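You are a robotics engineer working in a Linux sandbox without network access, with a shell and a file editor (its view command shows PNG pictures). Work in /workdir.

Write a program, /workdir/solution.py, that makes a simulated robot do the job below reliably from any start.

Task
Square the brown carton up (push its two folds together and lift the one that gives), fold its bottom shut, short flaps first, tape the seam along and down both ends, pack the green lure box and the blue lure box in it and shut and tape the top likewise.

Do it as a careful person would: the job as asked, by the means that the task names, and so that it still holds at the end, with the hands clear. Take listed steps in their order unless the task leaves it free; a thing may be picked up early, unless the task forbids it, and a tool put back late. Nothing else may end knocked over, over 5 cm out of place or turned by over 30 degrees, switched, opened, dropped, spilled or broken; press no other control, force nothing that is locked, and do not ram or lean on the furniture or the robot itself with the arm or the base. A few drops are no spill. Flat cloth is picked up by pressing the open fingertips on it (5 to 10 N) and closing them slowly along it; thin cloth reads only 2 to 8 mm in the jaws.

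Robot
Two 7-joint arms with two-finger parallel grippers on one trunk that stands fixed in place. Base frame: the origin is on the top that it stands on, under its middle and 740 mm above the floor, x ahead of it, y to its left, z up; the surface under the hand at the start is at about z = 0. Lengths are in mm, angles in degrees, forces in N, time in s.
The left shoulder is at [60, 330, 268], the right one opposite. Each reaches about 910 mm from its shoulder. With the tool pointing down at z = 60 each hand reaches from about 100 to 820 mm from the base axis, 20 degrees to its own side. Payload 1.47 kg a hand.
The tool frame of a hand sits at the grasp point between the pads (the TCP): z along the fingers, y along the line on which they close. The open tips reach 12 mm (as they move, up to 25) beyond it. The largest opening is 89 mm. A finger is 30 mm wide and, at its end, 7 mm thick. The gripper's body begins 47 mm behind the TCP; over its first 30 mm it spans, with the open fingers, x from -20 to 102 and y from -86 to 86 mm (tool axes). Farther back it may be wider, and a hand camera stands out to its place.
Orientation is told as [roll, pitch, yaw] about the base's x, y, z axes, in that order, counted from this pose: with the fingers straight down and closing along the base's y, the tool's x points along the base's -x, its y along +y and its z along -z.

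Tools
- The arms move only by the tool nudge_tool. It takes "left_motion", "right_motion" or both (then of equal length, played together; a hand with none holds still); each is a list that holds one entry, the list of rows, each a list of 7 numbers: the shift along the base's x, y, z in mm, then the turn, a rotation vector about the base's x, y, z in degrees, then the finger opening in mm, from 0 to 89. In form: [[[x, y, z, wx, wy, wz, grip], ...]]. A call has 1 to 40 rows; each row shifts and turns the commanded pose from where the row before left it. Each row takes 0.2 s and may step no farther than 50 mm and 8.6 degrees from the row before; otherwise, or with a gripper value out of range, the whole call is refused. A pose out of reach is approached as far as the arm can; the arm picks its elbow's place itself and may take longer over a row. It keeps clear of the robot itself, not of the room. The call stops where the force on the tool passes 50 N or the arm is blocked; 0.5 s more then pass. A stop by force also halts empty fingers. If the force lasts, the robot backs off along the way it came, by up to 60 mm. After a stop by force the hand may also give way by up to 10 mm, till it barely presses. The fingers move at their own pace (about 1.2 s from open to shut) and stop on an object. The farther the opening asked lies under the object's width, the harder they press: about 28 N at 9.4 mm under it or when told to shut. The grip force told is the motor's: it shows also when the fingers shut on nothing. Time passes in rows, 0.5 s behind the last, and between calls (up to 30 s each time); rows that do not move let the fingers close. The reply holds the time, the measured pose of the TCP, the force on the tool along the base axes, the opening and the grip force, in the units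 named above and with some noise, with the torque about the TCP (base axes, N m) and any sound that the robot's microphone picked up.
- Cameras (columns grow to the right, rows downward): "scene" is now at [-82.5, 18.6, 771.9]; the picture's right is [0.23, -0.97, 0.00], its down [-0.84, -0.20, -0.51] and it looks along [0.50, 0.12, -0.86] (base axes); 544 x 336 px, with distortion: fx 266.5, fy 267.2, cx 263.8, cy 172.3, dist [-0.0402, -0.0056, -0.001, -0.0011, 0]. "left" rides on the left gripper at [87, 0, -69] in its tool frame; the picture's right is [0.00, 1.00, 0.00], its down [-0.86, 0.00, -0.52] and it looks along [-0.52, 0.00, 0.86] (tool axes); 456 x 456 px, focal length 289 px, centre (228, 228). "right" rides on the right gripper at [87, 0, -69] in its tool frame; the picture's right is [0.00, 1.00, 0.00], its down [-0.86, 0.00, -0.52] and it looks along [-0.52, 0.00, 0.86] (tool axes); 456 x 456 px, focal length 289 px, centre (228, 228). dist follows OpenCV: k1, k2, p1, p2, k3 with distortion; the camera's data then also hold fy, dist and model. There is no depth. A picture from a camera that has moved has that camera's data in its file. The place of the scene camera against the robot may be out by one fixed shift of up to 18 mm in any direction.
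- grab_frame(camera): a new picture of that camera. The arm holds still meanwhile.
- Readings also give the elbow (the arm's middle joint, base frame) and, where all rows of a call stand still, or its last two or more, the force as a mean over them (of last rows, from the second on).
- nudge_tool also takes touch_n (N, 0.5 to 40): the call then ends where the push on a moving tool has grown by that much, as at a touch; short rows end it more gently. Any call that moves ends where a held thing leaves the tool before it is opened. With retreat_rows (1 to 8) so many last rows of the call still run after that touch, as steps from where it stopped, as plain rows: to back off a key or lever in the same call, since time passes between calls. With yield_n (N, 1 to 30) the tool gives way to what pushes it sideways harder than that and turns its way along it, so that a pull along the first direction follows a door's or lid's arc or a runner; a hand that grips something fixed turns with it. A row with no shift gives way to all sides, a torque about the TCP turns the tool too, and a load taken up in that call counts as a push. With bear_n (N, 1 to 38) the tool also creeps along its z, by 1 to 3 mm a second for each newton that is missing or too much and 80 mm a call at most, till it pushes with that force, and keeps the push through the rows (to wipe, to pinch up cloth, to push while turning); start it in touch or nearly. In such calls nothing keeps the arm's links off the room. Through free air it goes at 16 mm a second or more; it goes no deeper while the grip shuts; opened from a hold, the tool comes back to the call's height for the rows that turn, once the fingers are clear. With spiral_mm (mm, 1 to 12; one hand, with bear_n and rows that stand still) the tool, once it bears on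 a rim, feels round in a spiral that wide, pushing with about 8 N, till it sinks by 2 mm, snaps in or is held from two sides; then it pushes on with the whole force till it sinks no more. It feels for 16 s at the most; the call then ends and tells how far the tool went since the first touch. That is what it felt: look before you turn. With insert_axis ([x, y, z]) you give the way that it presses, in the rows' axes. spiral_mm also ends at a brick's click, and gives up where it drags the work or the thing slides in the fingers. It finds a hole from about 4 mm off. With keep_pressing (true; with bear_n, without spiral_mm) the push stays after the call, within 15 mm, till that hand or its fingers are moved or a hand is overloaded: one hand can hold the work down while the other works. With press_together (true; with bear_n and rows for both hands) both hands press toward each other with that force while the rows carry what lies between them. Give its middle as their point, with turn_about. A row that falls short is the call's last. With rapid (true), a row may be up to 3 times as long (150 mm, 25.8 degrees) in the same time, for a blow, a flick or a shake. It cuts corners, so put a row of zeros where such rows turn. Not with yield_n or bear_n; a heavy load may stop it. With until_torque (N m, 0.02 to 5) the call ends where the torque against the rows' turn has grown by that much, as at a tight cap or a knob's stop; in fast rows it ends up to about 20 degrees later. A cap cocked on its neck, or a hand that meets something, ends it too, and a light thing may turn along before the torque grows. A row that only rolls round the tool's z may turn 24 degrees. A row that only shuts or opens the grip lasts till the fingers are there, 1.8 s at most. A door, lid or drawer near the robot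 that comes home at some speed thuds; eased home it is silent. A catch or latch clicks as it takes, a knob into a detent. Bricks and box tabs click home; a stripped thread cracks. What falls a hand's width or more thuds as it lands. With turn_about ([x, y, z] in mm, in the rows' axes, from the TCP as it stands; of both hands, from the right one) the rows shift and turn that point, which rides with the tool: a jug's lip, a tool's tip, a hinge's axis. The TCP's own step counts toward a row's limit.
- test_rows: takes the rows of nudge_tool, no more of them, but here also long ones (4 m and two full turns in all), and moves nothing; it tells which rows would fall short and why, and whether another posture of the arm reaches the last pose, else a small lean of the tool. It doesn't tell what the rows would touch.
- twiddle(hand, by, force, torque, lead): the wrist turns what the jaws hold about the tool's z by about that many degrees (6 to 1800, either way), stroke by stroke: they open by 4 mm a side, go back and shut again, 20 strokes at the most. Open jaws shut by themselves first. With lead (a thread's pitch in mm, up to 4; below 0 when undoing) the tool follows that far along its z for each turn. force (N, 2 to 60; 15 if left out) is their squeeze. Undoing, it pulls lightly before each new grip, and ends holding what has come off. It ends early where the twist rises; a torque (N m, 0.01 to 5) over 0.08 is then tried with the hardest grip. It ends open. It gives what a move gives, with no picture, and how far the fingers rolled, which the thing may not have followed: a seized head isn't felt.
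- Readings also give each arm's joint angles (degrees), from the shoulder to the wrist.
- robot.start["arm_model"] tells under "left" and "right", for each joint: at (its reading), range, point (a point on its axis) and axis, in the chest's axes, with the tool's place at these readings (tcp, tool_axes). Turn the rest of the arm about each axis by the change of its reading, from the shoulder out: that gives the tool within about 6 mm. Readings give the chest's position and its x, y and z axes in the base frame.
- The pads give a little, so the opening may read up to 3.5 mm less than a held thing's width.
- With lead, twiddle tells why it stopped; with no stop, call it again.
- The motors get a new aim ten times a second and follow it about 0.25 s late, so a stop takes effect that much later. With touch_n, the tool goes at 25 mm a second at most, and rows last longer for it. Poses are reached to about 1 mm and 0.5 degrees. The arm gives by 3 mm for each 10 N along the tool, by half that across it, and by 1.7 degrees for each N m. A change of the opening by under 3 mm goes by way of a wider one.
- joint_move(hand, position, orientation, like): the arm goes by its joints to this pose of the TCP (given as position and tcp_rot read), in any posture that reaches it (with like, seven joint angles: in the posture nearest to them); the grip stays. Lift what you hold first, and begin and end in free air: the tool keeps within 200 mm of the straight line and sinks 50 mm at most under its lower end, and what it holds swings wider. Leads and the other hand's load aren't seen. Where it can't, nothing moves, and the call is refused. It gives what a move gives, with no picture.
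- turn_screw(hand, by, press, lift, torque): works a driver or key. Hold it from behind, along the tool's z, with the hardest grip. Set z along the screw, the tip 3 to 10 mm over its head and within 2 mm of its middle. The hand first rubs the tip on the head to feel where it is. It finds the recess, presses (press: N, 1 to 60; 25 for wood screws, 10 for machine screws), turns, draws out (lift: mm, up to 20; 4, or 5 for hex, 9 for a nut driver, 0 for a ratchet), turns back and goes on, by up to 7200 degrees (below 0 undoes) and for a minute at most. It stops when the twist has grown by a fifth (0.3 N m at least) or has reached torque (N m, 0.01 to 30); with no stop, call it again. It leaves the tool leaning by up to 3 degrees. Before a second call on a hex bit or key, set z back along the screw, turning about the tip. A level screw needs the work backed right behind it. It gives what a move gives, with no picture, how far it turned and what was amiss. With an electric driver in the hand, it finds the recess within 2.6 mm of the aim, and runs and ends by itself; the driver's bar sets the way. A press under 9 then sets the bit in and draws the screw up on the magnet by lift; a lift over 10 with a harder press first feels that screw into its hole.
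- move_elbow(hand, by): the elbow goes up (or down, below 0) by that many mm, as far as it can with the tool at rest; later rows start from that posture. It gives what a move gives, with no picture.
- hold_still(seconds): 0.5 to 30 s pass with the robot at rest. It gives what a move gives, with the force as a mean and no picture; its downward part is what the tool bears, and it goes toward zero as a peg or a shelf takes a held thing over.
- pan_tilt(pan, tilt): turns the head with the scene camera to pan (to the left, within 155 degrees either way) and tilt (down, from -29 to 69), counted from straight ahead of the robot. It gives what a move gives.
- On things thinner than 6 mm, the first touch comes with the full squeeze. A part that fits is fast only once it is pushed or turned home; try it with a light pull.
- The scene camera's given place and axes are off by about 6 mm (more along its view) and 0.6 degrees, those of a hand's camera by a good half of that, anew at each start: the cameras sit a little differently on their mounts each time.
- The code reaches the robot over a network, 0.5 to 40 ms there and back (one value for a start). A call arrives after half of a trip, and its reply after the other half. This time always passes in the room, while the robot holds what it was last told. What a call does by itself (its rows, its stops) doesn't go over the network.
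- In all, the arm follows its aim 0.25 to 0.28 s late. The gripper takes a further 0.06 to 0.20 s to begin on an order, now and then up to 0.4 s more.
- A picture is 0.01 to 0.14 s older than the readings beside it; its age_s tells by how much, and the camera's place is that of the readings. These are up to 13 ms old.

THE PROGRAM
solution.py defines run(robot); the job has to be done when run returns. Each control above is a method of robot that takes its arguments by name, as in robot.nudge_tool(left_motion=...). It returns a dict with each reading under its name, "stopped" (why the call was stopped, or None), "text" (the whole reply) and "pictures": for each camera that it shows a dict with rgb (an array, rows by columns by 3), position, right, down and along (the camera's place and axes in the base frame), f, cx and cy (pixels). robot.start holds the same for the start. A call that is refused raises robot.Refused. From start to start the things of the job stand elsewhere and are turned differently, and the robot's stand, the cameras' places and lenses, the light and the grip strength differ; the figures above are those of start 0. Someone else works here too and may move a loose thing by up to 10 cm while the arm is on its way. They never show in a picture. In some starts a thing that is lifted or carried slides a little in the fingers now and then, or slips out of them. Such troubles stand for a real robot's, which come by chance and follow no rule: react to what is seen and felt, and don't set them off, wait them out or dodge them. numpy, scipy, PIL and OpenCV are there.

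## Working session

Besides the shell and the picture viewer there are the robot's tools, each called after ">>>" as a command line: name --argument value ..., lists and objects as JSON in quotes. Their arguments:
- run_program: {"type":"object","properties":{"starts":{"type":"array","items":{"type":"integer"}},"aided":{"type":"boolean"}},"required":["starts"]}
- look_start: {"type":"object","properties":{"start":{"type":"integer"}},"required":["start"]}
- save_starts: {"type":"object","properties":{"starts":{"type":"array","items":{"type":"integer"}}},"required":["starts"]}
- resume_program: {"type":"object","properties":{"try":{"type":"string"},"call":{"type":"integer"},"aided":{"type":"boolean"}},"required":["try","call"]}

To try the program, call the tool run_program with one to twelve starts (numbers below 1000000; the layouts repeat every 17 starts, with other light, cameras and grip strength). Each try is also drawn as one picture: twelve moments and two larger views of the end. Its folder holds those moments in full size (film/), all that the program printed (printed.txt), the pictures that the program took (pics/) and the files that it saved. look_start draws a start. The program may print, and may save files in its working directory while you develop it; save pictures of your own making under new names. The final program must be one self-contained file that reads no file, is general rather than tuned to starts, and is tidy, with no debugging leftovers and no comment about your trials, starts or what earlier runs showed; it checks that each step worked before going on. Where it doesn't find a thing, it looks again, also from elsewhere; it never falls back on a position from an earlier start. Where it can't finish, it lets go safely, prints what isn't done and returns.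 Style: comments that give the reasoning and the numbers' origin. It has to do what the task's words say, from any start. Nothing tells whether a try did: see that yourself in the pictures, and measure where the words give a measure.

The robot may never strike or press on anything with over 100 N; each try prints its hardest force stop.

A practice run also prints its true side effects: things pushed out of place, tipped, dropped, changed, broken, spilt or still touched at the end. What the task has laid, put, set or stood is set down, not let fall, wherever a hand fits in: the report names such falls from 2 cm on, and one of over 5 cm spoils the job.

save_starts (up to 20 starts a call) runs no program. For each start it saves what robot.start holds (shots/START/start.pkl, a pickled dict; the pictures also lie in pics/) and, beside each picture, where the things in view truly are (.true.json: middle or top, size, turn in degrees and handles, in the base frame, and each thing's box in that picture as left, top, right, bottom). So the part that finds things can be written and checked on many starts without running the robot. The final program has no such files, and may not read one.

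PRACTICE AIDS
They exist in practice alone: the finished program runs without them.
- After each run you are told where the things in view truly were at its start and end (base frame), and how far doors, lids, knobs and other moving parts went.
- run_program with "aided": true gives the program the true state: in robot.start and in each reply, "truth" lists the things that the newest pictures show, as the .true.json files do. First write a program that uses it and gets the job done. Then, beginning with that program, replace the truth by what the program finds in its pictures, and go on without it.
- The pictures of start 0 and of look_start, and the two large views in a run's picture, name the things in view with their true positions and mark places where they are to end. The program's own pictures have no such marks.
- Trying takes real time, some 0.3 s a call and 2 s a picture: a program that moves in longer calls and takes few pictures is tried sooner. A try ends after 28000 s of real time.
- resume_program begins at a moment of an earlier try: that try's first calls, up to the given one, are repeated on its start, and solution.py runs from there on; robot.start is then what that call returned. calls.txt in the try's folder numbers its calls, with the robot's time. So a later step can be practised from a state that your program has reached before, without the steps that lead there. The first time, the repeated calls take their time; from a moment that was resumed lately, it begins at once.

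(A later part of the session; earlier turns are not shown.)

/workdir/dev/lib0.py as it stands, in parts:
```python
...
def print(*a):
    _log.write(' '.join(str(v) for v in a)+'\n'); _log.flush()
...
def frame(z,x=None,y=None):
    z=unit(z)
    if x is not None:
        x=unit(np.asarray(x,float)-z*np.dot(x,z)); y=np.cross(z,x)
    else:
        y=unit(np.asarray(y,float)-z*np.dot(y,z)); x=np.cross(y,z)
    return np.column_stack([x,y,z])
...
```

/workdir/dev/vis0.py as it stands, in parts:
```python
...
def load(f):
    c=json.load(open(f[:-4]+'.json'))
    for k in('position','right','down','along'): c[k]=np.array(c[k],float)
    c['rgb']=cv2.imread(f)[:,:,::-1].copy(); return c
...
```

```bash
mkdir -p /workdir/src && cd /workdir/src && cat > a_geom.py <<'E'
"""Square up a flat carton, tape its bottom, pack two lure boxes and tape its top.

Lengths are in mm, angles in degrees and forces in N, all in the robot's base frame.
A pose is a pair (TCP, matrix whose columns are the tool's axes).
"""
import itertools
import re

import cv2
import numpy as np
from scipy.spatial.transform import Rotation

X, Y, Z = np.eye(3)
LEFT, RIGHT = HANDS = ('left', 'right')
SIDE = {LEFT: 1, RIGHT: -1}
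OTHER = {LEFT: RIGHT, RIGHT: LEFT}
TOOL_DOWN = np.diag([-1., 1., -1.])       # the attitude that roll, pitch and yaw count from

# The carton, as measured with the hand cameras.
LONG, SHORT, CARD = 220., 150., 4.        # inside lengths of its walls; thickness of the card
FLAP = 76.                                # from a flap's crease to its edge
LONG_CREASE, SHORT_CREASE = 43.3, 39.3    # the flaps' creases, from the middle of the walls
HALF_OPEN = LONG_CREASE + FLAP            # height of that middle when it stands on open flaps
HALF_SHUT = LONG_CREASE + CARD / 2        # and when it stands on shut ones
END = LONG / 2 + CARD                     # from the middle to the outside of an end wall
LURE_BOX = np.array([165., 50., 32.])

# The tape gun lies on its side. Its axes: a from handle to roller, c up, b = c x a; the origin is
# on the bench under the middle of its outline.
ROLL_AT, ROLL_RADIUS, HUB_RADIUS, ROLL_TOP = np.array([34., 10., 0.]), 56., 38., 54.
ROLLER_AT, ROLLER_RADIUS = np.array([141., -50., 29.]), 12.5
HANDLE_AT, HANDLE_SIZE = np.array([-90., -17., 29.]), np.array([135., 22., 30.])
GUN_GRASP = np.array([-50., -17., 32.])   # as near to the roll as the fingers fit

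# Places chosen so that both arms reach all that they must with room to spare.
SQUARING_FOLD = np.array([320., 105., 0.])    # the flat carton's left fold
WORK_PLACE = np.array([300., -35., 0.])       # the standing carton, its long side along y


class Trouble(Exception):
    """A step did not do what it should."""


def vec(*values):
    return np.array(values, float)


def unit(v):
    return np.asarray(v, float) / np.linalg.norm(v)


def cos(angle):
    return np.cos(np.radians(angle))


def sin(angle):
    return np.sin(np.radians(angle))


def wrap(angle, period=360):
    return (angle + period / 2) % period - period / 2


def heading(yaw):
    return vec(cos(yaw), sin(yaw), 0)


def yaw_of(v):
    return np.degrees(np.arctan2(v[1], v[0]))


def level(point, z=0.):
    return vec(point[0], point[1], z)


def rot(axis, angle):
    return cv2.Rodrigues(unit(axis) * np.radians(angle))[0]


def turn_between(start, end):
    return Rotation.from_matrix(end @ start.T).as_rotvec(degrees=True)


def attitude(along, camera):
    """Tool axes with the fingers along one direction and the camera toward another."""
    z = unit(along)
    x = unit(camera - z * (camera @ z))
    return np.column_stack([x, np.cross(z, x), z])


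def upright(camera, lean=0.):
    """Fingers down; the wrist leans toward the camera's side, or away from it when below 0."""
    return attitude(-Z * cos(lean) - camera * sin(lean), camera)


def tip_length(opening):
    """How far the tips reach beyond the TCP: 12.2 when open, and they swing on 55 mm links."""
    return 12.2 + np.sqrt(55 ** 2 - (35.5 - (89 - opening) / 2) ** 2) - 42.


def on_tips(point, axes, opening=0.):
    """The pose that puts the fingertips' leading edge at a point below them. Tips are 30 wide."""
    edge = -15 * np.clip(axes[2, 0] / sin(3), -1, 1)
    return point - axes @ vec(edge, 0, tip_length(opening)), axes


def shifted(pose, by):
    return pose[0] + by, pose[1]


def backed_off(pose, distance):
    return shifted(pose, -pose[1][:, 2] * distance)


def swung(pose, pivot, turn):
    return pivot + turn @ (pose[0] - pivot), turn @ pose[1]


def steps_between(start, end, step, turn):
    shift, angle = np.linalg.norm(end[0] - start[0]), np.linalg.norm(turn_between(start[1], end[1]))
    return max(1, int(np.ceil(max(shift / step, angle / turn) - 1e-6)))


def blend(start, end, count):
    """So many evenly spaced poses, the last of which is the end."""
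    turn = np.radians(turn_between(start[1], end[1]))
    return [(start[0] + (end[0] - start[0]) * t, cv2.Rodrigues(turn * t)[0] @ start[1])
            for t in np.arange(1, count + 1) / count]


def block_distance(points, block):
    """Distance of points from a block (middle, axes, half sizes); below 0 inside it."""
    middle, axes, half = block
    beyond = np.abs((points - middle) @ axes) - half
    return np.linalg.norm(np.maximum(beyond, 0), axis=-1) + np.minimum(beyond.max(axis=-1), 0)


def block_corners(block):
    middle, axes, half = block
    return middle + (np.array(list(itertools.product((-1, 1), repeat=3))) * half) @ axes.T


def block_between(low, high):
    return (vec(*low) + high) / 2, np.eye(3), (vec(*high) - low) / 2

E
cat > b_arm.py <<'E'

# ---------------------------------------------------------------------------------------------
# Arms and room
# ---------------------------------------------------------------------------------------------

# What the arms keep out of, measured with the head camera and widened to hold wherever it stands.
ROOM = [block_between(*corners) for corners in (
    ((-900, -900, -200), (900, 900, 0)),        # the bench
    ((-900, -900, 0), (900, -685, 1200)),       # the wall on the right
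    ((485, -900, 630), (900, 900, 665)),        # the shelf
    ((500, 50, 0), (900, 480, 70)),             # the baskets
    ((500, -900, 0), (900, -400, 125)),
    ((380, 295, 0), (500, 440, 60)),            # the socks
    ((365, -900, 0), (500, -615, 62)))]
ROOM.append((vec(650, -170, 38), rot(Y, 36), vec(100, 270, 165)))     # the leaning leaflet
ROOM.append((vec(-60, 0, 400), rot(Y, -4), vec(45, 35, 420)))         # the head's mast

# Balls (x, y, z in the tool's axes, radius) that cover the wrist, the gripper and its camera.
HAND_BALLS = np.array([[0, 0, -260, 48], [0, 0, -215, 48], [0, 0, -170, 48], [0, 0, -130, 48],
                       [0, 0, -90, 42], [0, 45, -75, 35], [0, -45, -75, 35], [85, 0, -80, 27],
                       [-40, 0, -105, 25]], float)
FINGER_BALLS = np.array([[0, 30, -5, 27], [0, -30, -5, 27]], float)


class Arm:
    """One arm's kinematics, for many postures (rows of seven angles) at once."""

    def __init__(self, model, chest, side):
        self.zero = np.radians(model['at'])
        self.low, self.high = np.array(model['range'], float).T
        self.axes = np.array([unit(axis) for axis in model['axis']])
        self.cross = np.array([np.cross(np.eye(3), axis) for axis in self.axes])
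        points = np.vstack([model['point'], model['tcp']]) + chest
        self.base, self.links = points[0], np.diff(points, axis=0)
        u, _, v = np.linalg.svd(np.array(model['tool_axes'], float).T)
        self.tool = u @ v
        # Postures to search from: elbow up and forearm ahead, mirrored from one arm to the other.
        seeds = np.random.RandomState(0).uniform([-90, -50, -80, 70, -70, 30, -170],
                                                 [70, 40, 80, 160, 70, 110, 170], (48, 7))
        self.seeds = seeds * vec(side, 1, side, 1, side, 1, side)

    def forward(self, postures):
        """TCP, tool axes, and a point on each joint with its axis."""
        angles = (np.radians(postures) - self.zero)[..., None, None]
        turns = np.eye(3) + np.sin(angles) * self.cross + (1 - np.cos(angles)) * (self.cross @ self.cross)
        for joint in range(1, 7):
            turns[:, joint] = turns[:, joint - 1] @ turns[:, joint]
        points = self.base + np.cumsum(np.einsum('nkij,kj->nki', turns, self.links), axis=1)
        joints = np.concatenate([np.broadcast_to(self.base, (len(points), 1, 3)), points[:, :6]], axis=1)
        return points[:, 6], turns[:, 6] @ self.tool, joints, np.einsum('nkij,kj->nki', turns, self.axes)

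    def solve(self, pose, postures, rounds):
        """Least change of the postures that reaches a pose, as the arm's own control moves it."""
        for _ in range(rounds):
            tcp, tool, joints, axes = self.forward(postures)
            turn = Rotation.from_matrix(pose[1] @ tool.transpose(0, 2, 1)).as_rotvec()
            miss = np.hstack([pose[0] - tcp, 200 * turn])       # a radian counts as 200 mm
            error = np.linalg.norm(miss, axis=1)
            miss *= (80 / np.maximum(error, 80))[:, None]
            jacobian = np.concatenate([np.cross(axes, tcp[:, None] - joints), 200 * axes], axis=2)
            damped = np.linalg.solve(jacobian.transpose(0, 2, 1) @ jacobian + 60 * np.eye(6), miss[..., None])
            postures = np.clip(postures + np.degrees(jacobian @ damped)[..., 0], self.low, self.high)
        return postures, error

    def balls(self, postures, extra=None):
        """Middles and radii of balls that cover the arm from the upper arm to the hand."""
        tcp, tool, joints, axes = self.forward(postures)
        bend = joints[:, 4] - axes[:, 4] * 230
        links = [(joints[:, 1], joints[:, 2], (.5, .75, 1), 55), (joints[:, 3], bend, (0, .5, 1), 55),
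                 (bend, joints[:, 4], (.25, .5, .75, 1), 45)]
        hand = HAND_BALLS if extra is None else np.vstack([HAND_BALLS, extra])
        middles = np.stack([a + (b - a) * t for a, b, places, _ in links for t in places], axis=1)
        middles = np.concatenate([middles, tcp[:, None] + hand[:, :3] @ tool.transpose(0, 2, 1)], axis=1)
        return middles, np.r_[[radius for _, _, places, radius in links for _ in places], hand[:, 3]]

    def clearance(self, postures, blocks, balls=None, extra=None):
        """The least gap to some blocks and balls, and to the robot's two pedestals."""
        middles, radii = self.balls(postures, extra)
        gap = np.min([block_distance(middles, block) for block in blocks], axis=0)
        for side, first, radius in ((1, 7, 62), (-1, 0, 90)):   # its own can only meet its forearm
            nearest = np.clip(middles * Z, 0, 290) + level(self.base * vec(1, side, 1))
            away = np.linalg.norm(middles - nearest, axis=2) - radius
            gap[:, first:] = np.minimum(gap, away)[:, first:]
        if balls is not None:
            away = np.linalg.norm(middles[:, :, None] - balls[0], axis=3) - balls[1]
            gap = np.minimum(gap, away.min(axis=2))
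        return (gap - radii).min(axis=1)

    def postures_for(self, poses, present, balls=None):
        """Postures at the first pose from which the arm can run through the rest, and their margins."""
        starts, error = self.solve(poses[0], np.vstack([present, self.seeds]), 45)
        starts = starts[(error < .5) & (starts[:, 5] > -10) & (np.abs(starts[:, 4]) < 135)]
        postures, margin = starts, np.full(len(starts), 999.)
        path = [poses[0]] + [pose for a, b in zip(poses, poses[1:])
                             for pose in blend(a, b, steps_between(a, b, 35, 10))]
        for pose in path if len(starts) else ():
            before = postures
            postures, error = self.solve(pose, postures, 4)
            to_limit = np.minimum(postures - self.low, self.high - postures).min(axis=1)
            jump = np.abs(postures - before).max(axis=1)        # large near a singular posture
            # A degree to a joint's end counts as 3 mm of room.
            margin = np.min([margin, 3 * to_limit, 110 - 2.5 * jump, np.where(error < 2, 999, -999),
                             self.clearance(postures, ROOM, balls)], axis=0)
        return starts, margin

    def route_margin(self, start, ends, blocks, balls, extra):
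        """Room along the joints' straight way to each end posture; its very ends count for less."""
        t = np.linspace(0, 1, 15)[1:]
        way = (start + (ends - start)[:, None] * t[:, None]).reshape(-1, 7)
        gap = self.clearance(way, blocks, balls, extra).reshape(len(ends), -1)
        here = self.clearance(start[None], blocks, balls, extra)
        grace = np.maximum(20 - here, 0) * (1 - t) ** 2 + np.maximum(20 - gap[:, -1:], 0) * t ** 2
        # joint_move refuses ways that stray 200 mm from the straight line or sink by 50 mm.
        tcp = self.forward(way)[0].reshape(len(ends), -1, 3)
        first, last = self.forward(start[None])[0][0], tcp[:, -1:]
        line = last - first
        along = np.clip(((tcp - first) * line).sum(axis=2) / ((line ** 2).sum(axis=2) + 1e-6), 0, 1)
        stray = np.linalg.norm(tcp - first - along[..., None] * line, axis=2)
        sink = np.minimum(first[2], last[..., 2]) - tcp[..., 2]
        return np.min([gap + grace, 195 - stray, 3 * (48 - sink)], axis=0).min(axis=1)


class Rig:
    """The robot's controls, with the commanded poses kept and the replies checked."""

    def __init__(self, robot):
        self.robot, self.last = robot, dict(robot.start)
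        chest = vec(*self.last['chest position'])
        self.arm = {hand: Arm(self.last['arm_model'][hand], chest, SIDE[hand]) for hand in HANDS}
        self.pose = {hand: self.measured(hand) for hand in HANDS}
        self.opening = {hand: min(self.width(hand), 89.) for hand in HANDS}
        self.load = {hand: np.empty((0, 4)) for hand in HANDS}      # balls round what a hand holds
        self.things = {}                                            # blocks round what lies about
        self.sounds = []

    def measured(self, hand):
        turn = Rotation.from_euler('xyz', self.last[hand + '_tcp_rot'], degrees=True)
        return vec(*self.last[hand + '_position']), turn.as_matrix() @ TOOL_DOWN

    def force(self, hand):
        return vec(*self.last[hand + '_wrist_force'])

    def width(self, hand):
        return self.last[hand + '_width']

    def posture(self, hand):
        return vec(*self.last[hand + '_joint angles'])

    def balls(self, hand):
        middles, radii = self.arm[hand].balls(self.posture(hand)[None], np.vstack([FINGER_BALLS, self.load[hand]]))
        return middles[0], radii

    def call(self, control, **arguments):
        reply = getattr(self.robot, control)(**arguments)
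        self.last.update(reply)
        for heard in re.findall(r'^heard: (.*)$', reply['text'], re.M):
            self.sounds += heard.split(', ')
        return reply

    def wait(self, seconds):
        self.call('hold_still', seconds=seconds)

    def move(self, paths, step=40., grip=None, settle=0, **options):
        """Run hands through equally long lists of poses. Tells whether a touch ended the move.

        grip gives new openings; settle adds rows at rest, over which the force is averaged."""
        self.opening.update(grip or {})
        ways = {hand: [self.pose[hand]] for hand in paths}
        for ends in zip(*paths.values()):
            count = max(steps_between(way[-1], end, step, 8.) for way, end in zip(ways.values(), ends))
            for way, end in zip(ways.values(), ends):
                way += blend(way[-1], end, count)
        ways = {hand: way[1:] + way[-1:] * settle for hand, way in ways.items()}
        while any(ways.values()):
            motions = {}
            for hand, way in ways.items():
                motions[hand + '_motion'] = [[
                    [*map(float, b[0] - a[0]), *map(float, turn_between(a[1], b[1])), float(self.opening[hand])]
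                    for a, b in zip([self.pose[hand]] + way, way[:40])]]
            reply = self.call('nudge_tool', **motions, **options)
            stop, short = reply['stopped'], 'out of reach' in reply['text']
            if not stop and not short:
                self.pose.update({hand: way[:40][-1] for hand, way in ways.items()})
                ways = {hand: way[40:] for hand, way in ways.items()}
                continue
            self.pose.update({hand: self.measured(hand) for hand in (HANDS if stop else paths)})
            if stop and 'as was asked' in stop:
                return True
            if stop and 'left the tool' in stop and not any(len(self.load[hand]) for hand in HANDS):
                # A flap that slid out from between empty fingers is no loss: go on from that row.
                done = int(re.search(r'row (\d+)', stop).group(1))
                rest = {hand: way[min(done, len(way) - 1):] for hand, way in ways.items()}
                return self.move(rest, step, **options)
            raise Trouble(stop or 'a pose is out of reach')
        return False

    def go(self, hand, *poses, grip=None, **options):
        return self.move({hand: list(poses)}, grip=None if grip is None else {hand: grip}, **options)

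    def shift(self, hand, by, **options):
        return self.go(hand, shifted(self.pose[hand], by), **options)

    def set_grip(self, **openings):
        self.move({hand: [self.pose[hand]] for hand in openings}, grip=openings)

    def press(self, hand, direction, force, stiffness, most, free=np.zeros(3)):
        """Advance by small steps till the hand pushes with a force; free is what it reads in the air.

        Unlike a stop by touch, this leaves the other hand's push as it is. Tells the way gone."""
        gone = 0.
        for _ in range(20):
            missing = force + (self.force(hand) - free) @ direction
            if abs(missing) < 1 + .1 * force:
                return gone
            step = float(np.clip(missing / stiffness, -6, 6))
            gone += step
            if abs(gone) > most:
                break
            self.shift(hand, direction * step, step=3, settle=2)
        raise Trouble(f'the {hand} hand finds nothing firm to press on')

    def margin(self, hand, poses):
        """The best margin with which a hand could run through these poses."""
        return self.arm[hand].postures_for(poses, self.posture(hand))[1].max(initial=-999)

    def travel(self, hand, poses, mind_other=True):
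        """Go through free air to the first pose, in a posture that suits the others as well."""
        arm, other = self.arm[hand], self.balls(OTHER[hand])
        ends, margins = arm.postures_for(poses, self.posture(hand), other if mind_other else None)
        if margins.max(initial=-999) < 0:
            raise Trouble(f'the {hand} hand cannot reach {np.round(poses[0][0])}')
        good = margins >= min(margins.max() - 8, 30)
        ends, margins = ends[good], margins[good]
        blocks, extra = ROOM + list(self.things.values()), np.vstack([FINGER_BALLS, self.load[hand]])

        def best_from(start):
            room = arm.route_margin(start, ends, blocks, other, extra)
            merit = 3 * np.minimum(room, 25) + .5 * np.minimum(margins, 50) - .06 * np.abs(ends - start).sum(axis=1)
            return room[merit.argmax()], merit.max(), ends[merit.argmax()]

        start = self.posture(hand)
        room, _, end = best_from(start)
        route = [end]
        if room < 12:
            # Go round by way of a posture between the two with the hand raised or drawn in.
            vias = (start + end) / 2 + np.random.RandomState(1).uniform(-1, 1, (150, 7)) * vec(35, 30, 30, 30, 30, 30, 40)
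            vias = np.clip(vias, arm.low + 10, arm.high - 10)
            rooms = np.minimum(arm.clearance(vias, blocks, other, extra), np.minimum(
                arm.route_margin(start, vias, blocks, other, extra), arm.route_margin(end, vias, blocks, other, extra)))
            pick = (np.minimum(rooms, 30) - .02 * np.abs(vias - (start + end) / 2).sum(axis=1)).argmax()
            if rooms[pick] > room:
                room, route = rooms[pick], [vias[pick], end]
        if room < 0:
            raise Trouble(f'the {hand} hand has no free way to {np.round(poses[0][0])}')
        for posture in route:
            tcp, tool = poses[0] if posture is end else [part[0] for part in arm.forward(posture[None])[:2]]
            angles = Rotation.from_matrix(tool @ TOOL_DOWN.T).as_euler('xyz', degrees=True)
            try:
                reply = self.call('joint_move', hand=hand, position=tcp.tolist(), orientation=angles.tolist(),
                                  like=posture.tolist())
            except self.robot.Refused as refusal:
                raise Trouble(str(refusal)) from None
            self.pose[hand] = self.measured(hand)
            if reply['stopped']:
                self.pose[OTHER[hand]] = self.measured(OTHER[hand])
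                raise Trouble(reply['stopped'])

E
cd /workdir; python3 - <<'E'
import pickle,json,glob
s=pickle.load(open('shots/7/start.pkl','rb'));print([k for k in s])
for i in range(17):
    T={}
    for f in glob.glob(f'shots/{i}/pics/*.true.json'):
        for t in json.load(open(f))['things']: T[t['name']]=t
    print(i,[(n[:5],T[n]['centre'][:2],T[n]['yaw']) for n in('green lure box','blue lure box','red tape gun','carton leaflet') if n in T], [pickle.load(open(f'shots/{i}/start.pkl','rb'))[k] for k in s if 'chest' in k and 'pos' in k])
E
```

```text
['stopped', 'text', 'time_s', 'left_position', 'left_tcp_rot', 'left_wrist_force', 'left_moment', 'left_width', 'left_grip_force', 'left_joint angles', 'left_elbow', 'right_position', 'right_tcp_rot', 'right_wrist_force', 'right_moment', 'right_width', 'right_grip_force', 'right_joint angles', 'right_elbow', 'chest position', 'chest axes', 'head pan, tilt', 'pictures', 'arm_model']
0 [('green', [296.0, 145.0], 12.0), ('blue ', [223.0, 287.0], 149.0), ('carto', [585.0, -163.0], -86.0)] [[-0.0, -0.2, 267.8]]
1 [('green', [79.0, 181.0], 120.0), ('blue ', [270.0, 210.0], -160.0), ('red t', [214.0, -524.0], 13.0), ('carto', [569.0, -143.0], -90.0)] [[0.0, -0.0, 267.9]]
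2 [('green', [273.0, 93.0], -157.0), ('blue ', [276.0, 251.0], -31.0), ('carto', [620.0, -151.0], -90.0)] [[-0.0, -0.0, 268.2]]
3 [('green', [201.0, 44.0], -157.0), ('blue ', [188.0, 212.0], 109.0), ('red t', [239.0, -555.0], 17.0), ('carto', [550.0, -220.0], -93.0)] [[0.0, -0.0, 268.0]]
4 [('green', [215.0, 125.0], -12.0), ('blue ', [106.0, 224.0], 7.0), ('carto', [551.0, -158.0], -83.0)] [[0.0, 0.1, 268.2]]
5 [('green', [280.0, 98.0], 86.0), ('blue ', [240.0, 286.0], -128.0), ('carto', [620.0, -151.0], -90.0)] [[-0.2, -0.1, 268.1]]
6 [('green', [229.0, 78.0], -177.0), ('blue ', [218.0, 293.0], -147.0), ('carto', [576.0, -156.0], -81.0)] [[-0.1, 0.0, 268.0]]
7 [('green', [192.0, 120.0], 162.0), ('blue ', [249.0, 267.0], 92.0), ('red t', [275.0, -505.0], 17.0), ('carto', [596.0, -173.0], -96.0)] [[0.1, 0.1, 268.0]]
8 [('green', [312.0, 116.0], -176.0), ('blue ', [295.0, 238.0], -19.0), ('carto', [617.0, -185.0], -91.0)] [[-0.0, -0.1, 267.8]]
9 [('green', [262.0, 151.0], 1.0), ('blue ', [255.0, 330.0], -124.0), ('carto', [574.0, -167.0], -93.0)] [[-0.1, 0.1, 268.1]]
10 [('green', [239.0, 184.0], 12.0), ('blue ', [215.0, 334.0], 152.0), ('red t', [187.0, -471.0], 7.0), ('carto', [584.0, -113.0], -91.0)] [[-0.1, 0.0, 267.9]]
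11 [('green', [227.0, 159.0], 157.0), ('blue ', [273.0, 327.0], 38.0), ('carto', [565.0, -162.0], -87.0)] [[0.0, -0.0, 268.2]]
12 [('green', [311.0, 236.0], -118.0), ('blue ', [183.0, 260.0], 107.0), ('red t', [177.0, -525.0], 1.0), ('carto', [584.0, -159.0], -89.0)] [[-0.0, 0.1, 267.8]]
13 [('green', [299.0, 163.0], 111.0), ('blue ', [111.0, 149.0], -171.0), ('carto', [583.0, -216.0], -82.0)] [[-0.0, -0.1, 268.1]]
14 [('green', [220.0, 101.0], -159.0), ('blue ', [290.0, 314.0], -31.0), ('red t', [199.0, -486.0], -13.0), ('carto', [589.0, -159.0], -94.0)] [[-0.1, -0.1, 267.9]]
15 [('green', [254.0, 130.0], 178.0), ('blue ', [240.0, 268.0], 136.0), ('red t', [189.0, -530.0], 20.0), ('carto', [610.0, -163.0], -94.0)] [[0.1, -0.1, 268.1]]
16 [('green', [129.0, 113.0], -36.0), ('blue ', [299.0, 316.0], -98.0), ('carto', [556.0, -166.0], -92.0)] [[0.1, 0.1, 268.1]]
```

```bash
cd /workdir; ls; ls src dev runs | head -150; cat src/a_geom.py
```

```text
__pycache__
dev
pics
runs
shots
solution.py
src
start0
v
dev:
c1.py
crop
e1.py
e10.py
e11.py
e12.py
e13.py
e14.py
e14b.py
e15.py
e16.py
e17.py
e18.py
e19.py
e2.py
e20.py
e21.py
e3.py
e4.py
e5.py
e6.py
e7.py
e8.py
e9.py
kin.py
last
lib0.py
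mk.sh
mont.py
off.py
plan.py
pr
t.py
vis0.py

runs:
002_start10
003_start10
004_start6
005_start6
006_start12
007_start12
008_start12
009_start12
010_start12
011_start7
012_start7
013_start7
014_start7
015_start7
016_start7
017_start7
018_start7
019_start7
020_start12
021_start12
022_start12
023_start12
024_start12
025_start12
026_start12
027_start12
028_start12
029_start12
030_start12
031_start12
032_start12
033_start12
034_start12
035_start12
036_start12
037_start12
038_start12
039_start12
040_start12
041_start12
042_start12
043_start12
044_start12
045_start12

src:
a_geom.py
b_arm.py
"""Square up a flat carton, tape its bottom, pack two lure boxes and tape its top.

Lengths are in mm, angles in degrees and forces in N, all in the robot's base frame.
A pose is a pair (TCP, matrix whose columns are the tool's axes).
"""
import itertools
import re

import cv2
import numpy as np
from scipy.spatial.transform import Rotation

X, Y, Z = np.eye(3)
LEFT, RIGHT = HANDS = ('left', 'right')
SIDE = {LEFT: 1, RIGHT: -1}
OTHER = {LEFT: RIGHT, RIGHT: LEFT}
TOOL_DOWN = np.diag([-1., 1., -1.])       # the attitude that roll, pitch and yaw count from

# The carton, as measured with the hand cameras.
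LONG, SHORT, CARD = 220., 150., 4.        # inside lengths of its walls; thickness of the card
FLAP = 76.                                # from a flap's crease to its edge
LONG_CREASE, SHORT_CREASE = 43.3, 39.3    # the flaps' creases, from the middle of the walls
HALF_OPEN = LONG_CREASE + FLAP            # height of that middle when it stands on open flaps
HALF_SHUT = LONG_CREASE + CARD / 2        # and when it stands on shut ones
END = LONG / 2 + CARD                     # from the middle to the outside of an end wall
LURE_BOX = np.array([165., 50., 32.])

# The tape gun lies on its side. Its axes: a from handle to roller, c up, b = c x a; the origin is
# on the bench under the middle of its outline.
ROLL_AT, ROLL_RADIUS, HUB_RADIUS, ROLL_TOP = np.array([34., 10., 0.]), 56., 38., 54.
ROLLER_AT, ROLLER_RADIUS = np.array([141., -50., 29.]), 12.5
HANDLE_AT, HANDLE_SIZE = np.array([-90., -17., 29.]), np.array([135., 22., 30.])
GUN_GRASP = np.array([-50., -17., 32.])   # as near to the roll as the fingers fit

# Places chosen so that both arms reach all that they must with room to spare.
SQUARING_FOLD = np.array([320., 105., 0.])    # the flat carton's left fold
WORK_PLACE = np.array([300., -35., 0.])       # the standing carton, its long side along y


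class Trouble(Exception):
    """A step did not do what it should."""


def vec(*values):
    return np.array(values, float)


def unit(v):
    return np.asarray(v, float) / np.linalg.norm(v)


def cos(angle):
    return np.cos(np.radians(angle))


def sin(angle):
    return np.sin(np.radians(angle))


def wrap(angle, period=360):
    return (angle + period / 2) % period - period / 2


def heading(yaw):
    return vec(cos(yaw), sin(yaw), 0)


def yaw_of(v):
    return np.degrees(np.arctan2(v[1], v[0]))


def level(point, z=0.):
    return vec(point[0], point[1], z)


def rot(axis, angle):
    return cv2.Rodrigues(unit(axis) * np.radians(angle))[0]


def turn_between(start, end):
    return Rotation.from_matrix(end @ start.T).as_rotvec(degrees=True)


def attitude(along, camera):
    """Tool axes with the fingers along one direction and the camera toward another."""
    z = unit(along)
    x = unit(camera - z * (camera @ z))
    return np.column_stack([x, np.cross(z, x), z])


def upright(camera, lean=0.):
    """Fingers down; the wrist leans toward the camera's side, or away from it when below 0."""
    return attitude(-Z * cos(lean) - camera * sin(lean), camera)


def tip_length(opening):
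    """How far the tips reach beyond the TCP: 12.2 when open, and they swing on 55 mm links."""
    return 12.2 + np.sqrt(55 ** 2 - (35.5 - (89 - opening) / 2) ** 2) - 42.


def on_tips(point, axes, opening=0.):
    """The pose that puts the fingertips' leading edge at a point below them. Tips are 30 wide."""
    edge = -15 * np.clip(axes[2, 0] / sin(3), -1, 1)
    return point - axes @ vec(edge, 0, tip_length(opening)), axes


def shifted(pose, by):
    return pose[0] + by, pose[1]


def backed_off(pose, distance):
    return shifted(pose, -pose[1][:, 2] * distance)


def swung(pose, pivot, turn):
    return pivot + turn @ (pose[0] - pivot), turn @ pose[1]


def steps_between(start, end, step, turn):
    shift, angle = np.linalg.norm(end[0] - start[0]), np.linalg.norm(turn_between(start[1], end[1]))
    return max(1, int(np.ceil(max(shift / step, angle / turn) - 1e-6)))


def blend(start, end, count):
    """So many evenly spaced poses, the last of which is the end."""
    turn = np.radians(turn_between(start[1], end[1]))
    return [(start[0] + (end[0] - start[0]) * t, cv2.Rodrigues(turn * t)[0] @ start[1])
            for t in np.arange(1, count + 1) / count]


def block_distance(points, block):
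    """Distance of points from a block (middle, axes, half sizes); below 0 inside it."""
    middle, axes, half = block
    beyond = np.abs((points - middle) @ axes) - half
    return np.linalg.norm(np.maximum(beyond, 0), axis=-1) + np.minimum(beyond.max(axis=-1), 0)


def block_corners(block):
    middle, axes, half = block
    return middle + (np.array(list(itertools.product((-1, 1), repeat=3))) * half) @ axes.T


def block_between(low, high):
    return (vec(*low) + high) / 2, np.eye(3), (vec(*high) - low) / 2
```

```bash
cd /workdir; cat src/b_arm.py
```

```text
# ---------------------------------------------------------------------------------------------
# Arms and room
# ---------------------------------------------------------------------------------------------

# What the arms keep out of, measured with the head camera and widened to hold wherever it stands.
ROOM = [block_between(*corners) for corners in (
    ((-900, -900, -200), (900, 900, 0)),        # the bench
    ((-900, -900, 0), (900, -685, 1200)),       # the wall on the right
    ((485, -900, 630), (900, 900, 665)),        # the shelf
    ((500, 50, 0), (900, 480, 70)),             # the baskets
    ((500, -900, 0), (900, -400, 125)),
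    ((380, 295, 0), (500, 440, 60)),            # the socks
    ((365, -900, 0), (500, -615, 62)))]
ROOM.append((vec(650, -170, 38), rot(Y, 36), vec(100, 270, 165)))     # the leaning leaflet
ROOM.append((vec(-60, 0, 400), rot(Y, -4), vec(45, 35, 420)))         # the head's mast

# Balls (x, y, z in the tool's axes, radius) that cover the wrist, the gripper and its camera.
HAND_BALLS = np.array([[0, 0, -260, 48], [0, 0, -215, 48], [0, 0, -170, 48], [0, 0, -130, 48],
                       [0, 0, -90, 42], [0, 45, -75, 35], [0, -45, -75, 35], [85, 0, -80, 27],
                       [-40, 0, -105, 25]], float)
FINGER_BALLS = np.array([[0, 30, -5, 27], [0, -30, -5, 27]], float)


class Arm:
    """One arm's kinematics, for many postures (rows of seven angles) at once."""

    def __init__(self, model, chest, side):
        self.zero = np.radians(model['at'])
        self.low, self.high = np.array(model['range'], float).T
        self.axes = np.array([unit(axis) for axis in model['axis']])
        self.cross = np.array([np.cross(np.eye(3), axis) for axis in self.axes])
        points = np.vstack([model['point'], model['tcp']]) + chest
        self.base, self.links = points[0], np.diff(points, axis=0)
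        u, _, v = np.linalg.svd(np.array(model['tool_axes'], float).T)
        self.tool = u @ v
        # Postures to search from: elbow up and forearm ahead, mirrored from one arm to the other.
        seeds = np.random.RandomState(0).uniform([-90, -50, -80, 70, -70, 30, -170],
                                                 [70, 40, 80, 160, 70, 110, 170], (48, 7))
        self.seeds = seeds * vec(side, 1, side, 1, side, 1, side)

    def forward(self, postures):
        """TCP, tool axes, and a point on each joint with its axis."""
        angles = (np.radians(postures) - self.zero)[..., None, None]
        turns = np.eye(3) + np.sin(angles) * self.cross + (1 - np.cos(angles)) * (self.cross @ self.cross)
        for joint in range(1, 7):
            turns[:, joint] = turns[:, joint - 1] @ turns[:, joint]
        points = self.base + np.cumsum(np.einsum('nkij,kj->nki', turns, self.links), axis=1)
        joints = np.concatenate([np.broadcast_to(self.base, (len(points), 1, 3)), points[:, :6]], axis=1)
        return points[:, 6], turns[:, 6] @ self.tool, joints, np.einsum('nkij,kj->nki', turns, self.axes)

    def solve(self, pose, postures, rounds):
        """Least change of the postures that reaches a pose, as the arm's own control moves it."""
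        for _ in range(rounds):
            tcp, tool, joints, axes = self.forward(postures)
            turn = Rotation.from_matrix(pose[1] @ tool.transpose(0, 2, 1)).as_rotvec()
            miss = np.hstack([pose[0] - tcp, 200 * turn])       # a radian counts as 200 mm
            error = np.linalg.norm(miss, axis=1)
            miss *= (80 / np.maximum(error, 80))[:, None]
            jacobian = np.concatenate([np.cross(axes, tcp[:, None] - joints), 200 * axes], axis=2)
            damped = np.linalg.solve(jacobian.transpose(0, 2, 1) @ jacobian + 60 * np.eye(6), miss[..., None])
            postures = np.clip(postures + np.degrees(jacobian @ damped)[..., 0], self.low, self.high)
        return postures, error

    def balls(self, postures, extra=None):
        """Middles and radii of balls that cover the arm from the upper arm to the hand."""
        tcp, tool, joints, axes = self.forward(postures)
        bend = joints[:, 4] - axes[:, 4] * 230
        links = [(joints[:, 1], joints[:, 2], (.5, .75, 1), 55), (joints[:, 3], bend, (0, .5, 1), 55),
                 (bend, joints[:, 4], (.25, .5, .75, 1), 45)]
        hand = HAND_BALLS if extra is None else np.vstack([HAND_BALLS, extra])
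        middles = np.stack([a + (b - a) * t for a, b, places, _ in links for t in places], axis=1)
        middles = np.concatenate([middles, tcp[:, None] + hand[:, :3] @ tool.transpose(0, 2, 1)], axis=1)
        return middles, np.r_[[radius for _, _, places, radius in links for _ in places], hand[:, 3]]

    def clearance(self, postures, blocks, balls=None, extra=None):
        """The least gap to some blocks and balls, and to the robot's two pedestals."""
        middles, radii = self.balls(postures, extra)
        gap = np.min([block_distance(middles, block) for block in blocks], axis=0)
        for side, first, radius in ((1, 7, 62), (-1, 0, 90)):   # its own can only meet its forearm
            nearest = np.clip(middles * Z, 0, 290) + level(self.base * vec(1, side, 1))
            away = np.linalg.norm(middles - nearest, axis=2) - radius
            gap[:, first:] = np.minimum(gap, away)[:, first:]
        if balls is not None:
            away = np.linalg.norm(middles[:, :, None] - balls[0], axis=3) - balls[1]
            gap = np.minimum(gap, away.min(axis=2))
        return (gap - radii).min(axis=1)

    def postures_for(self, poses, present, balls=None):
        """Postures at the first pose from which the arm can run through the rest, and their margins."""
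        starts, error = self.solve(poses[0], np.vstack([present, self.seeds]), 45)
        starts = starts[(error < .5) & (starts[:, 5] > -10) & (np.abs(starts[:, 4]) < 135)]
        postures, margin = starts, np.full(len(starts), 999.)
        path = [poses[0]] + [pose for a, b in zip(poses, poses[1:])
                             for pose in blend(a, b, steps_between(a, b, 35, 10))]
        for pose in path if len(starts) else ():
            before = postures
            postures, error = self.solve(pose, postures, 4)
            to_limit = np.minimum(postures - self.low, self.high - postures).min(axis=1)
            jump = np.abs(postures - before).max(axis=1)        # large near a singular posture
            # A degree to a joint's end counts as 3 mm of room.
            margin = np.min([margin, 3 * to_limit, 110 - 2.5 * jump, np.where(error < 2, 999, -999),
                             self.clearance(postures, ROOM, balls)], axis=0)
        return starts, margin

    def route_margin(self, start, ends, blocks, balls, extra):
        """Room along the joints' straight way to each end posture; its very ends count for less."""
        t = np.linspace(0, 1, 15)[1:]
        way = (start + (ends - start)[:, None] * t[:, None]).reshape(-1, 7)
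        gap = self.clearance(way, blocks, balls, extra).reshape(len(ends), -1)
        here = self.clearance(start[None], blocks, balls, extra)
        grace = np.maximum(20 - here, 0) * (1 - t) ** 2 + np.maximum(20 - gap[:, -1:], 0) * t ** 2
        # joint_move refuses ways that stray 200 mm from the straight line or sink by 50 mm.
        tcp = self.forward(way)[0].reshape(len(ends), -1, 3)
        first, last = self.forward(start[None])[0][0], tcp[:, -1:]
        line = last - first
        along = np.clip(((tcp - first) * line).sum(axis=2) / ((line ** 2).sum(axis=2) + 1e-6), 0, 1)
        stray = np.linalg.norm(tcp - first - along[..., None] * line, axis=2)
        sink = np.minimum(first[2], last[..., 2]) - tcp[..., 2]
        return np.min([gap + grace, 195 - stray, 3 * (48 - sink)], axis=0).min(axis=1)


class Rig:
    """The robot's controls, with the commanded poses kept and the replies checked."""

    def __init__(self, robot):
        self.robot, self.last = robot, dict(robot.start)
        chest = vec(*self.last['chest position'])
        self.arm = {hand: Arm(self.last['arm_model'][hand], chest, SIDE[hand]) for hand in HANDS}
        self.pose = {hand: self.measured(hand) for hand in HANDS}
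        self.opening = {hand: min(self.width(hand), 89.) for hand in HANDS}
        self.load = {hand: np.empty((0, 4)) for hand in HANDS}      # balls round what a hand holds
        self.things = {}                                            # blocks round what lies about
        self.sounds = []

    def measured(self, hand):
        turn = Rotation.from_euler('xyz', self.last[hand + '_tcp_rot'], degrees=True)
        return vec(*self.last[hand + '_position']), turn.as_matrix() @ TOOL_DOWN

    def force(self, hand):
        return vec(*self.last[hand + '_wrist_force'])

    def width(self, hand):
        return self.last[hand + '_width']

    def posture(self, hand):
        return vec(*self.last[hand + '_joint angles'])

    def balls(self, hand):
        middles, radii = self.arm[hand].balls(self.posture(hand)[None], np.vstack([FINGER_BALLS, self.load[hand]]))
        return middles[0], radii

    def call(self, control, **arguments):
        reply = getattr(self.robot, control)(**arguments)
        self.last.update(reply)
        for heard in re.findall(r'^heard: (.*)$', reply['text'], re.M):
            self.sounds += heard.split(', ')
        return reply

    def wait(self, seconds):
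        self.call('hold_still', seconds=seconds)

    def move(self, paths, step=40., grip=None, settle=0, **options):
        """Run hands through equally long lists of poses. Tells whether a touch ended the move.

        grip gives new openings; settle adds rows at rest, over which the force is averaged."""
        self.opening.update(grip or {})
        ways = {hand: [self.pose[hand]] for hand in paths}
        for ends in zip(*paths.values()):
            count = max(steps_between(way[-1], end, step, 8.) for way, end in zip(ways.values(), ends))
            for way, end in zip(ways.values(), ends):
                way += blend(way[-1], end, count)
        ways = {hand: way[1:] + way[-1:] * settle for hand, way in ways.items()}
        while any(ways.values()):
            motions = {}
            for hand, way in ways.items():
                motions[hand + '_motion'] = [[
                    [*map(float, b[0] - a[0]), *map(float, turn_between(a[1], b[1])), float(self.opening[hand])]
                    for a, b in zip([self.pose[hand]] + way, way[:40])]]
            reply = self.call('nudge_tool', **motions, **options)
            stop, short = reply['stopped'], 'out of reach' in reply['text']
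            if not stop and not short:
                self.pose.update({hand: way[:40][-1] for hand, way in ways.items()})
                ways = {hand: way[40:] for hand, way in ways.items()}
                continue
            self.pose.update({hand: self.measured(hand) for hand in (HANDS if stop else paths)})
            if stop and 'as was asked' in stop:
                return True
            if stop and 'left the tool' in stop and not any(len(self.load[hand]) for hand in HANDS):
                # A flap that slid out from between empty fingers is no loss: go on from that row.
                done = int(re.search(r'row (\d+)', stop).group(1))
                rest = {hand: way[min(done, len(way) - 1):] for hand, way in ways.items()}
                return self.move(rest, step, **options)
            raise Trouble(stop or 'a pose is out of reach')
        return False

    def go(self, hand, *poses, grip=None, **options):
        return self.move({hand: list(poses)}, grip=None if grip is None else {hand: grip}, **options)

    def shift(self, hand, by, **options):
        return self.go(hand, shifted(self.pose[hand], by), **options)

    def set_grip(self, **openings):
        self.move({hand: [self.pose[hand]] for hand in openings}, grip=openings)

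    def press(self, hand, direction, force, stiffness, most, free=np.zeros(3)):
        """Advance by small steps till the hand pushes with a force; free is what it reads in the air.

        Unlike a stop by touch, this leaves the other hand's push as it is. Tells the way gone."""
        gone = 0.
        for _ in range(20):
            missing = force + (self.force(hand) - free) @ direction
            if abs(missing) < 1 + .1 * force:
                return gone
            step = float(np.clip(missing / stiffness, -6, 6))
            gone += step
            if abs(gone) > most:
                break
            self.shift(hand, direction * step, step=3, settle=2)
        raise Trouble(f'the {hand} hand finds nothing firm to press on')

    def margin(self, hand, poses):
        """The best margin with which a hand could run through these poses."""
        return self.arm[hand].postures_for(poses, self.posture(hand))[1].max(initial=-999)

    def travel(self, hand, poses, mind_other=True):
        """Go through free air to the first pose, in a posture that suits the others as well."""
        arm, other = self.arm[hand], self.balls(OTHER[hand])
        ends, margins = arm.postures_for(poses, self.posture(hand), other if mind_other else None)
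        if margins.max(initial=-999) < 0:
            raise Trouble(f'the {hand} hand cannot reach {np.round(poses[0][0])}')
        good = margins >= min(margins.max() - 8, 30)
        ends, margins = ends[good], margins[good]
        blocks, extra = ROOM + list(self.things.values()), np.vstack([FINGER_BALLS, self.load[hand]])

        def best_from(start):
            room = arm.route_margin(start, ends, blocks, other, extra)
            merit = 3 * np.minimum(room, 25) + .5 * np.minimum(margins, 50) - .06 * np.abs(ends - start).sum(axis=1)
            return room[merit.argmax()], merit.max(), ends[merit.argmax()]

        start = self.posture(hand)
        room, _, end = best_from(start)
        route = [end]
        if room < 12:
            # Go round by way of a posture between the two with the hand raised or drawn in.
            vias = (start + end) / 2 + np.random.RandomState(1).uniform(-1, 1, (150, 7)) * vec(35, 30, 30, 30, 30, 30, 40)
            vias = np.clip(vias, arm.low + 10, arm.high - 10)
            rooms = np.minimum(arm.clearance(vias, blocks, other, extra), np.minimum(
                arm.route_margin(start, vias, blocks, other, extra), arm.route_margin(end, vias, blocks, other, extra)))
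            pick = (np.minimum(rooms, 30) - .02 * np.abs(vias - (start + end) / 2).sum(axis=1)).argmax()
            if rooms[pick] > room:
                room, route = rooms[pick], [vias[pick], end]
        if room < 0:
            raise Trouble(f'the {hand} hand has no free way to {np.round(poses[0][0])}')
        for posture in route:
            tcp, tool = poses[0] if posture is end else [part[0] for part in arm.forward(posture[None])[:2]]
            angles = Rotation.from_matrix(tool @ TOOL_DOWN.T).as_euler('xyz', degrees=True)
            try:
                reply = self.call('joint_move', hand=hand, position=tcp.tolist(), orientation=angles.tolist(),
                                  like=posture.tolist())
            except self.robot.Refused as refusal:
                raise Trouble(str(refusal)) from None
            self.pose[hand] = self.measured(hand)
            if reply['stopped']:
                self.pose[OTHER[hand]] = self.measured(OTHER[hand])
                raise Trouble(reply['stopped'])
```

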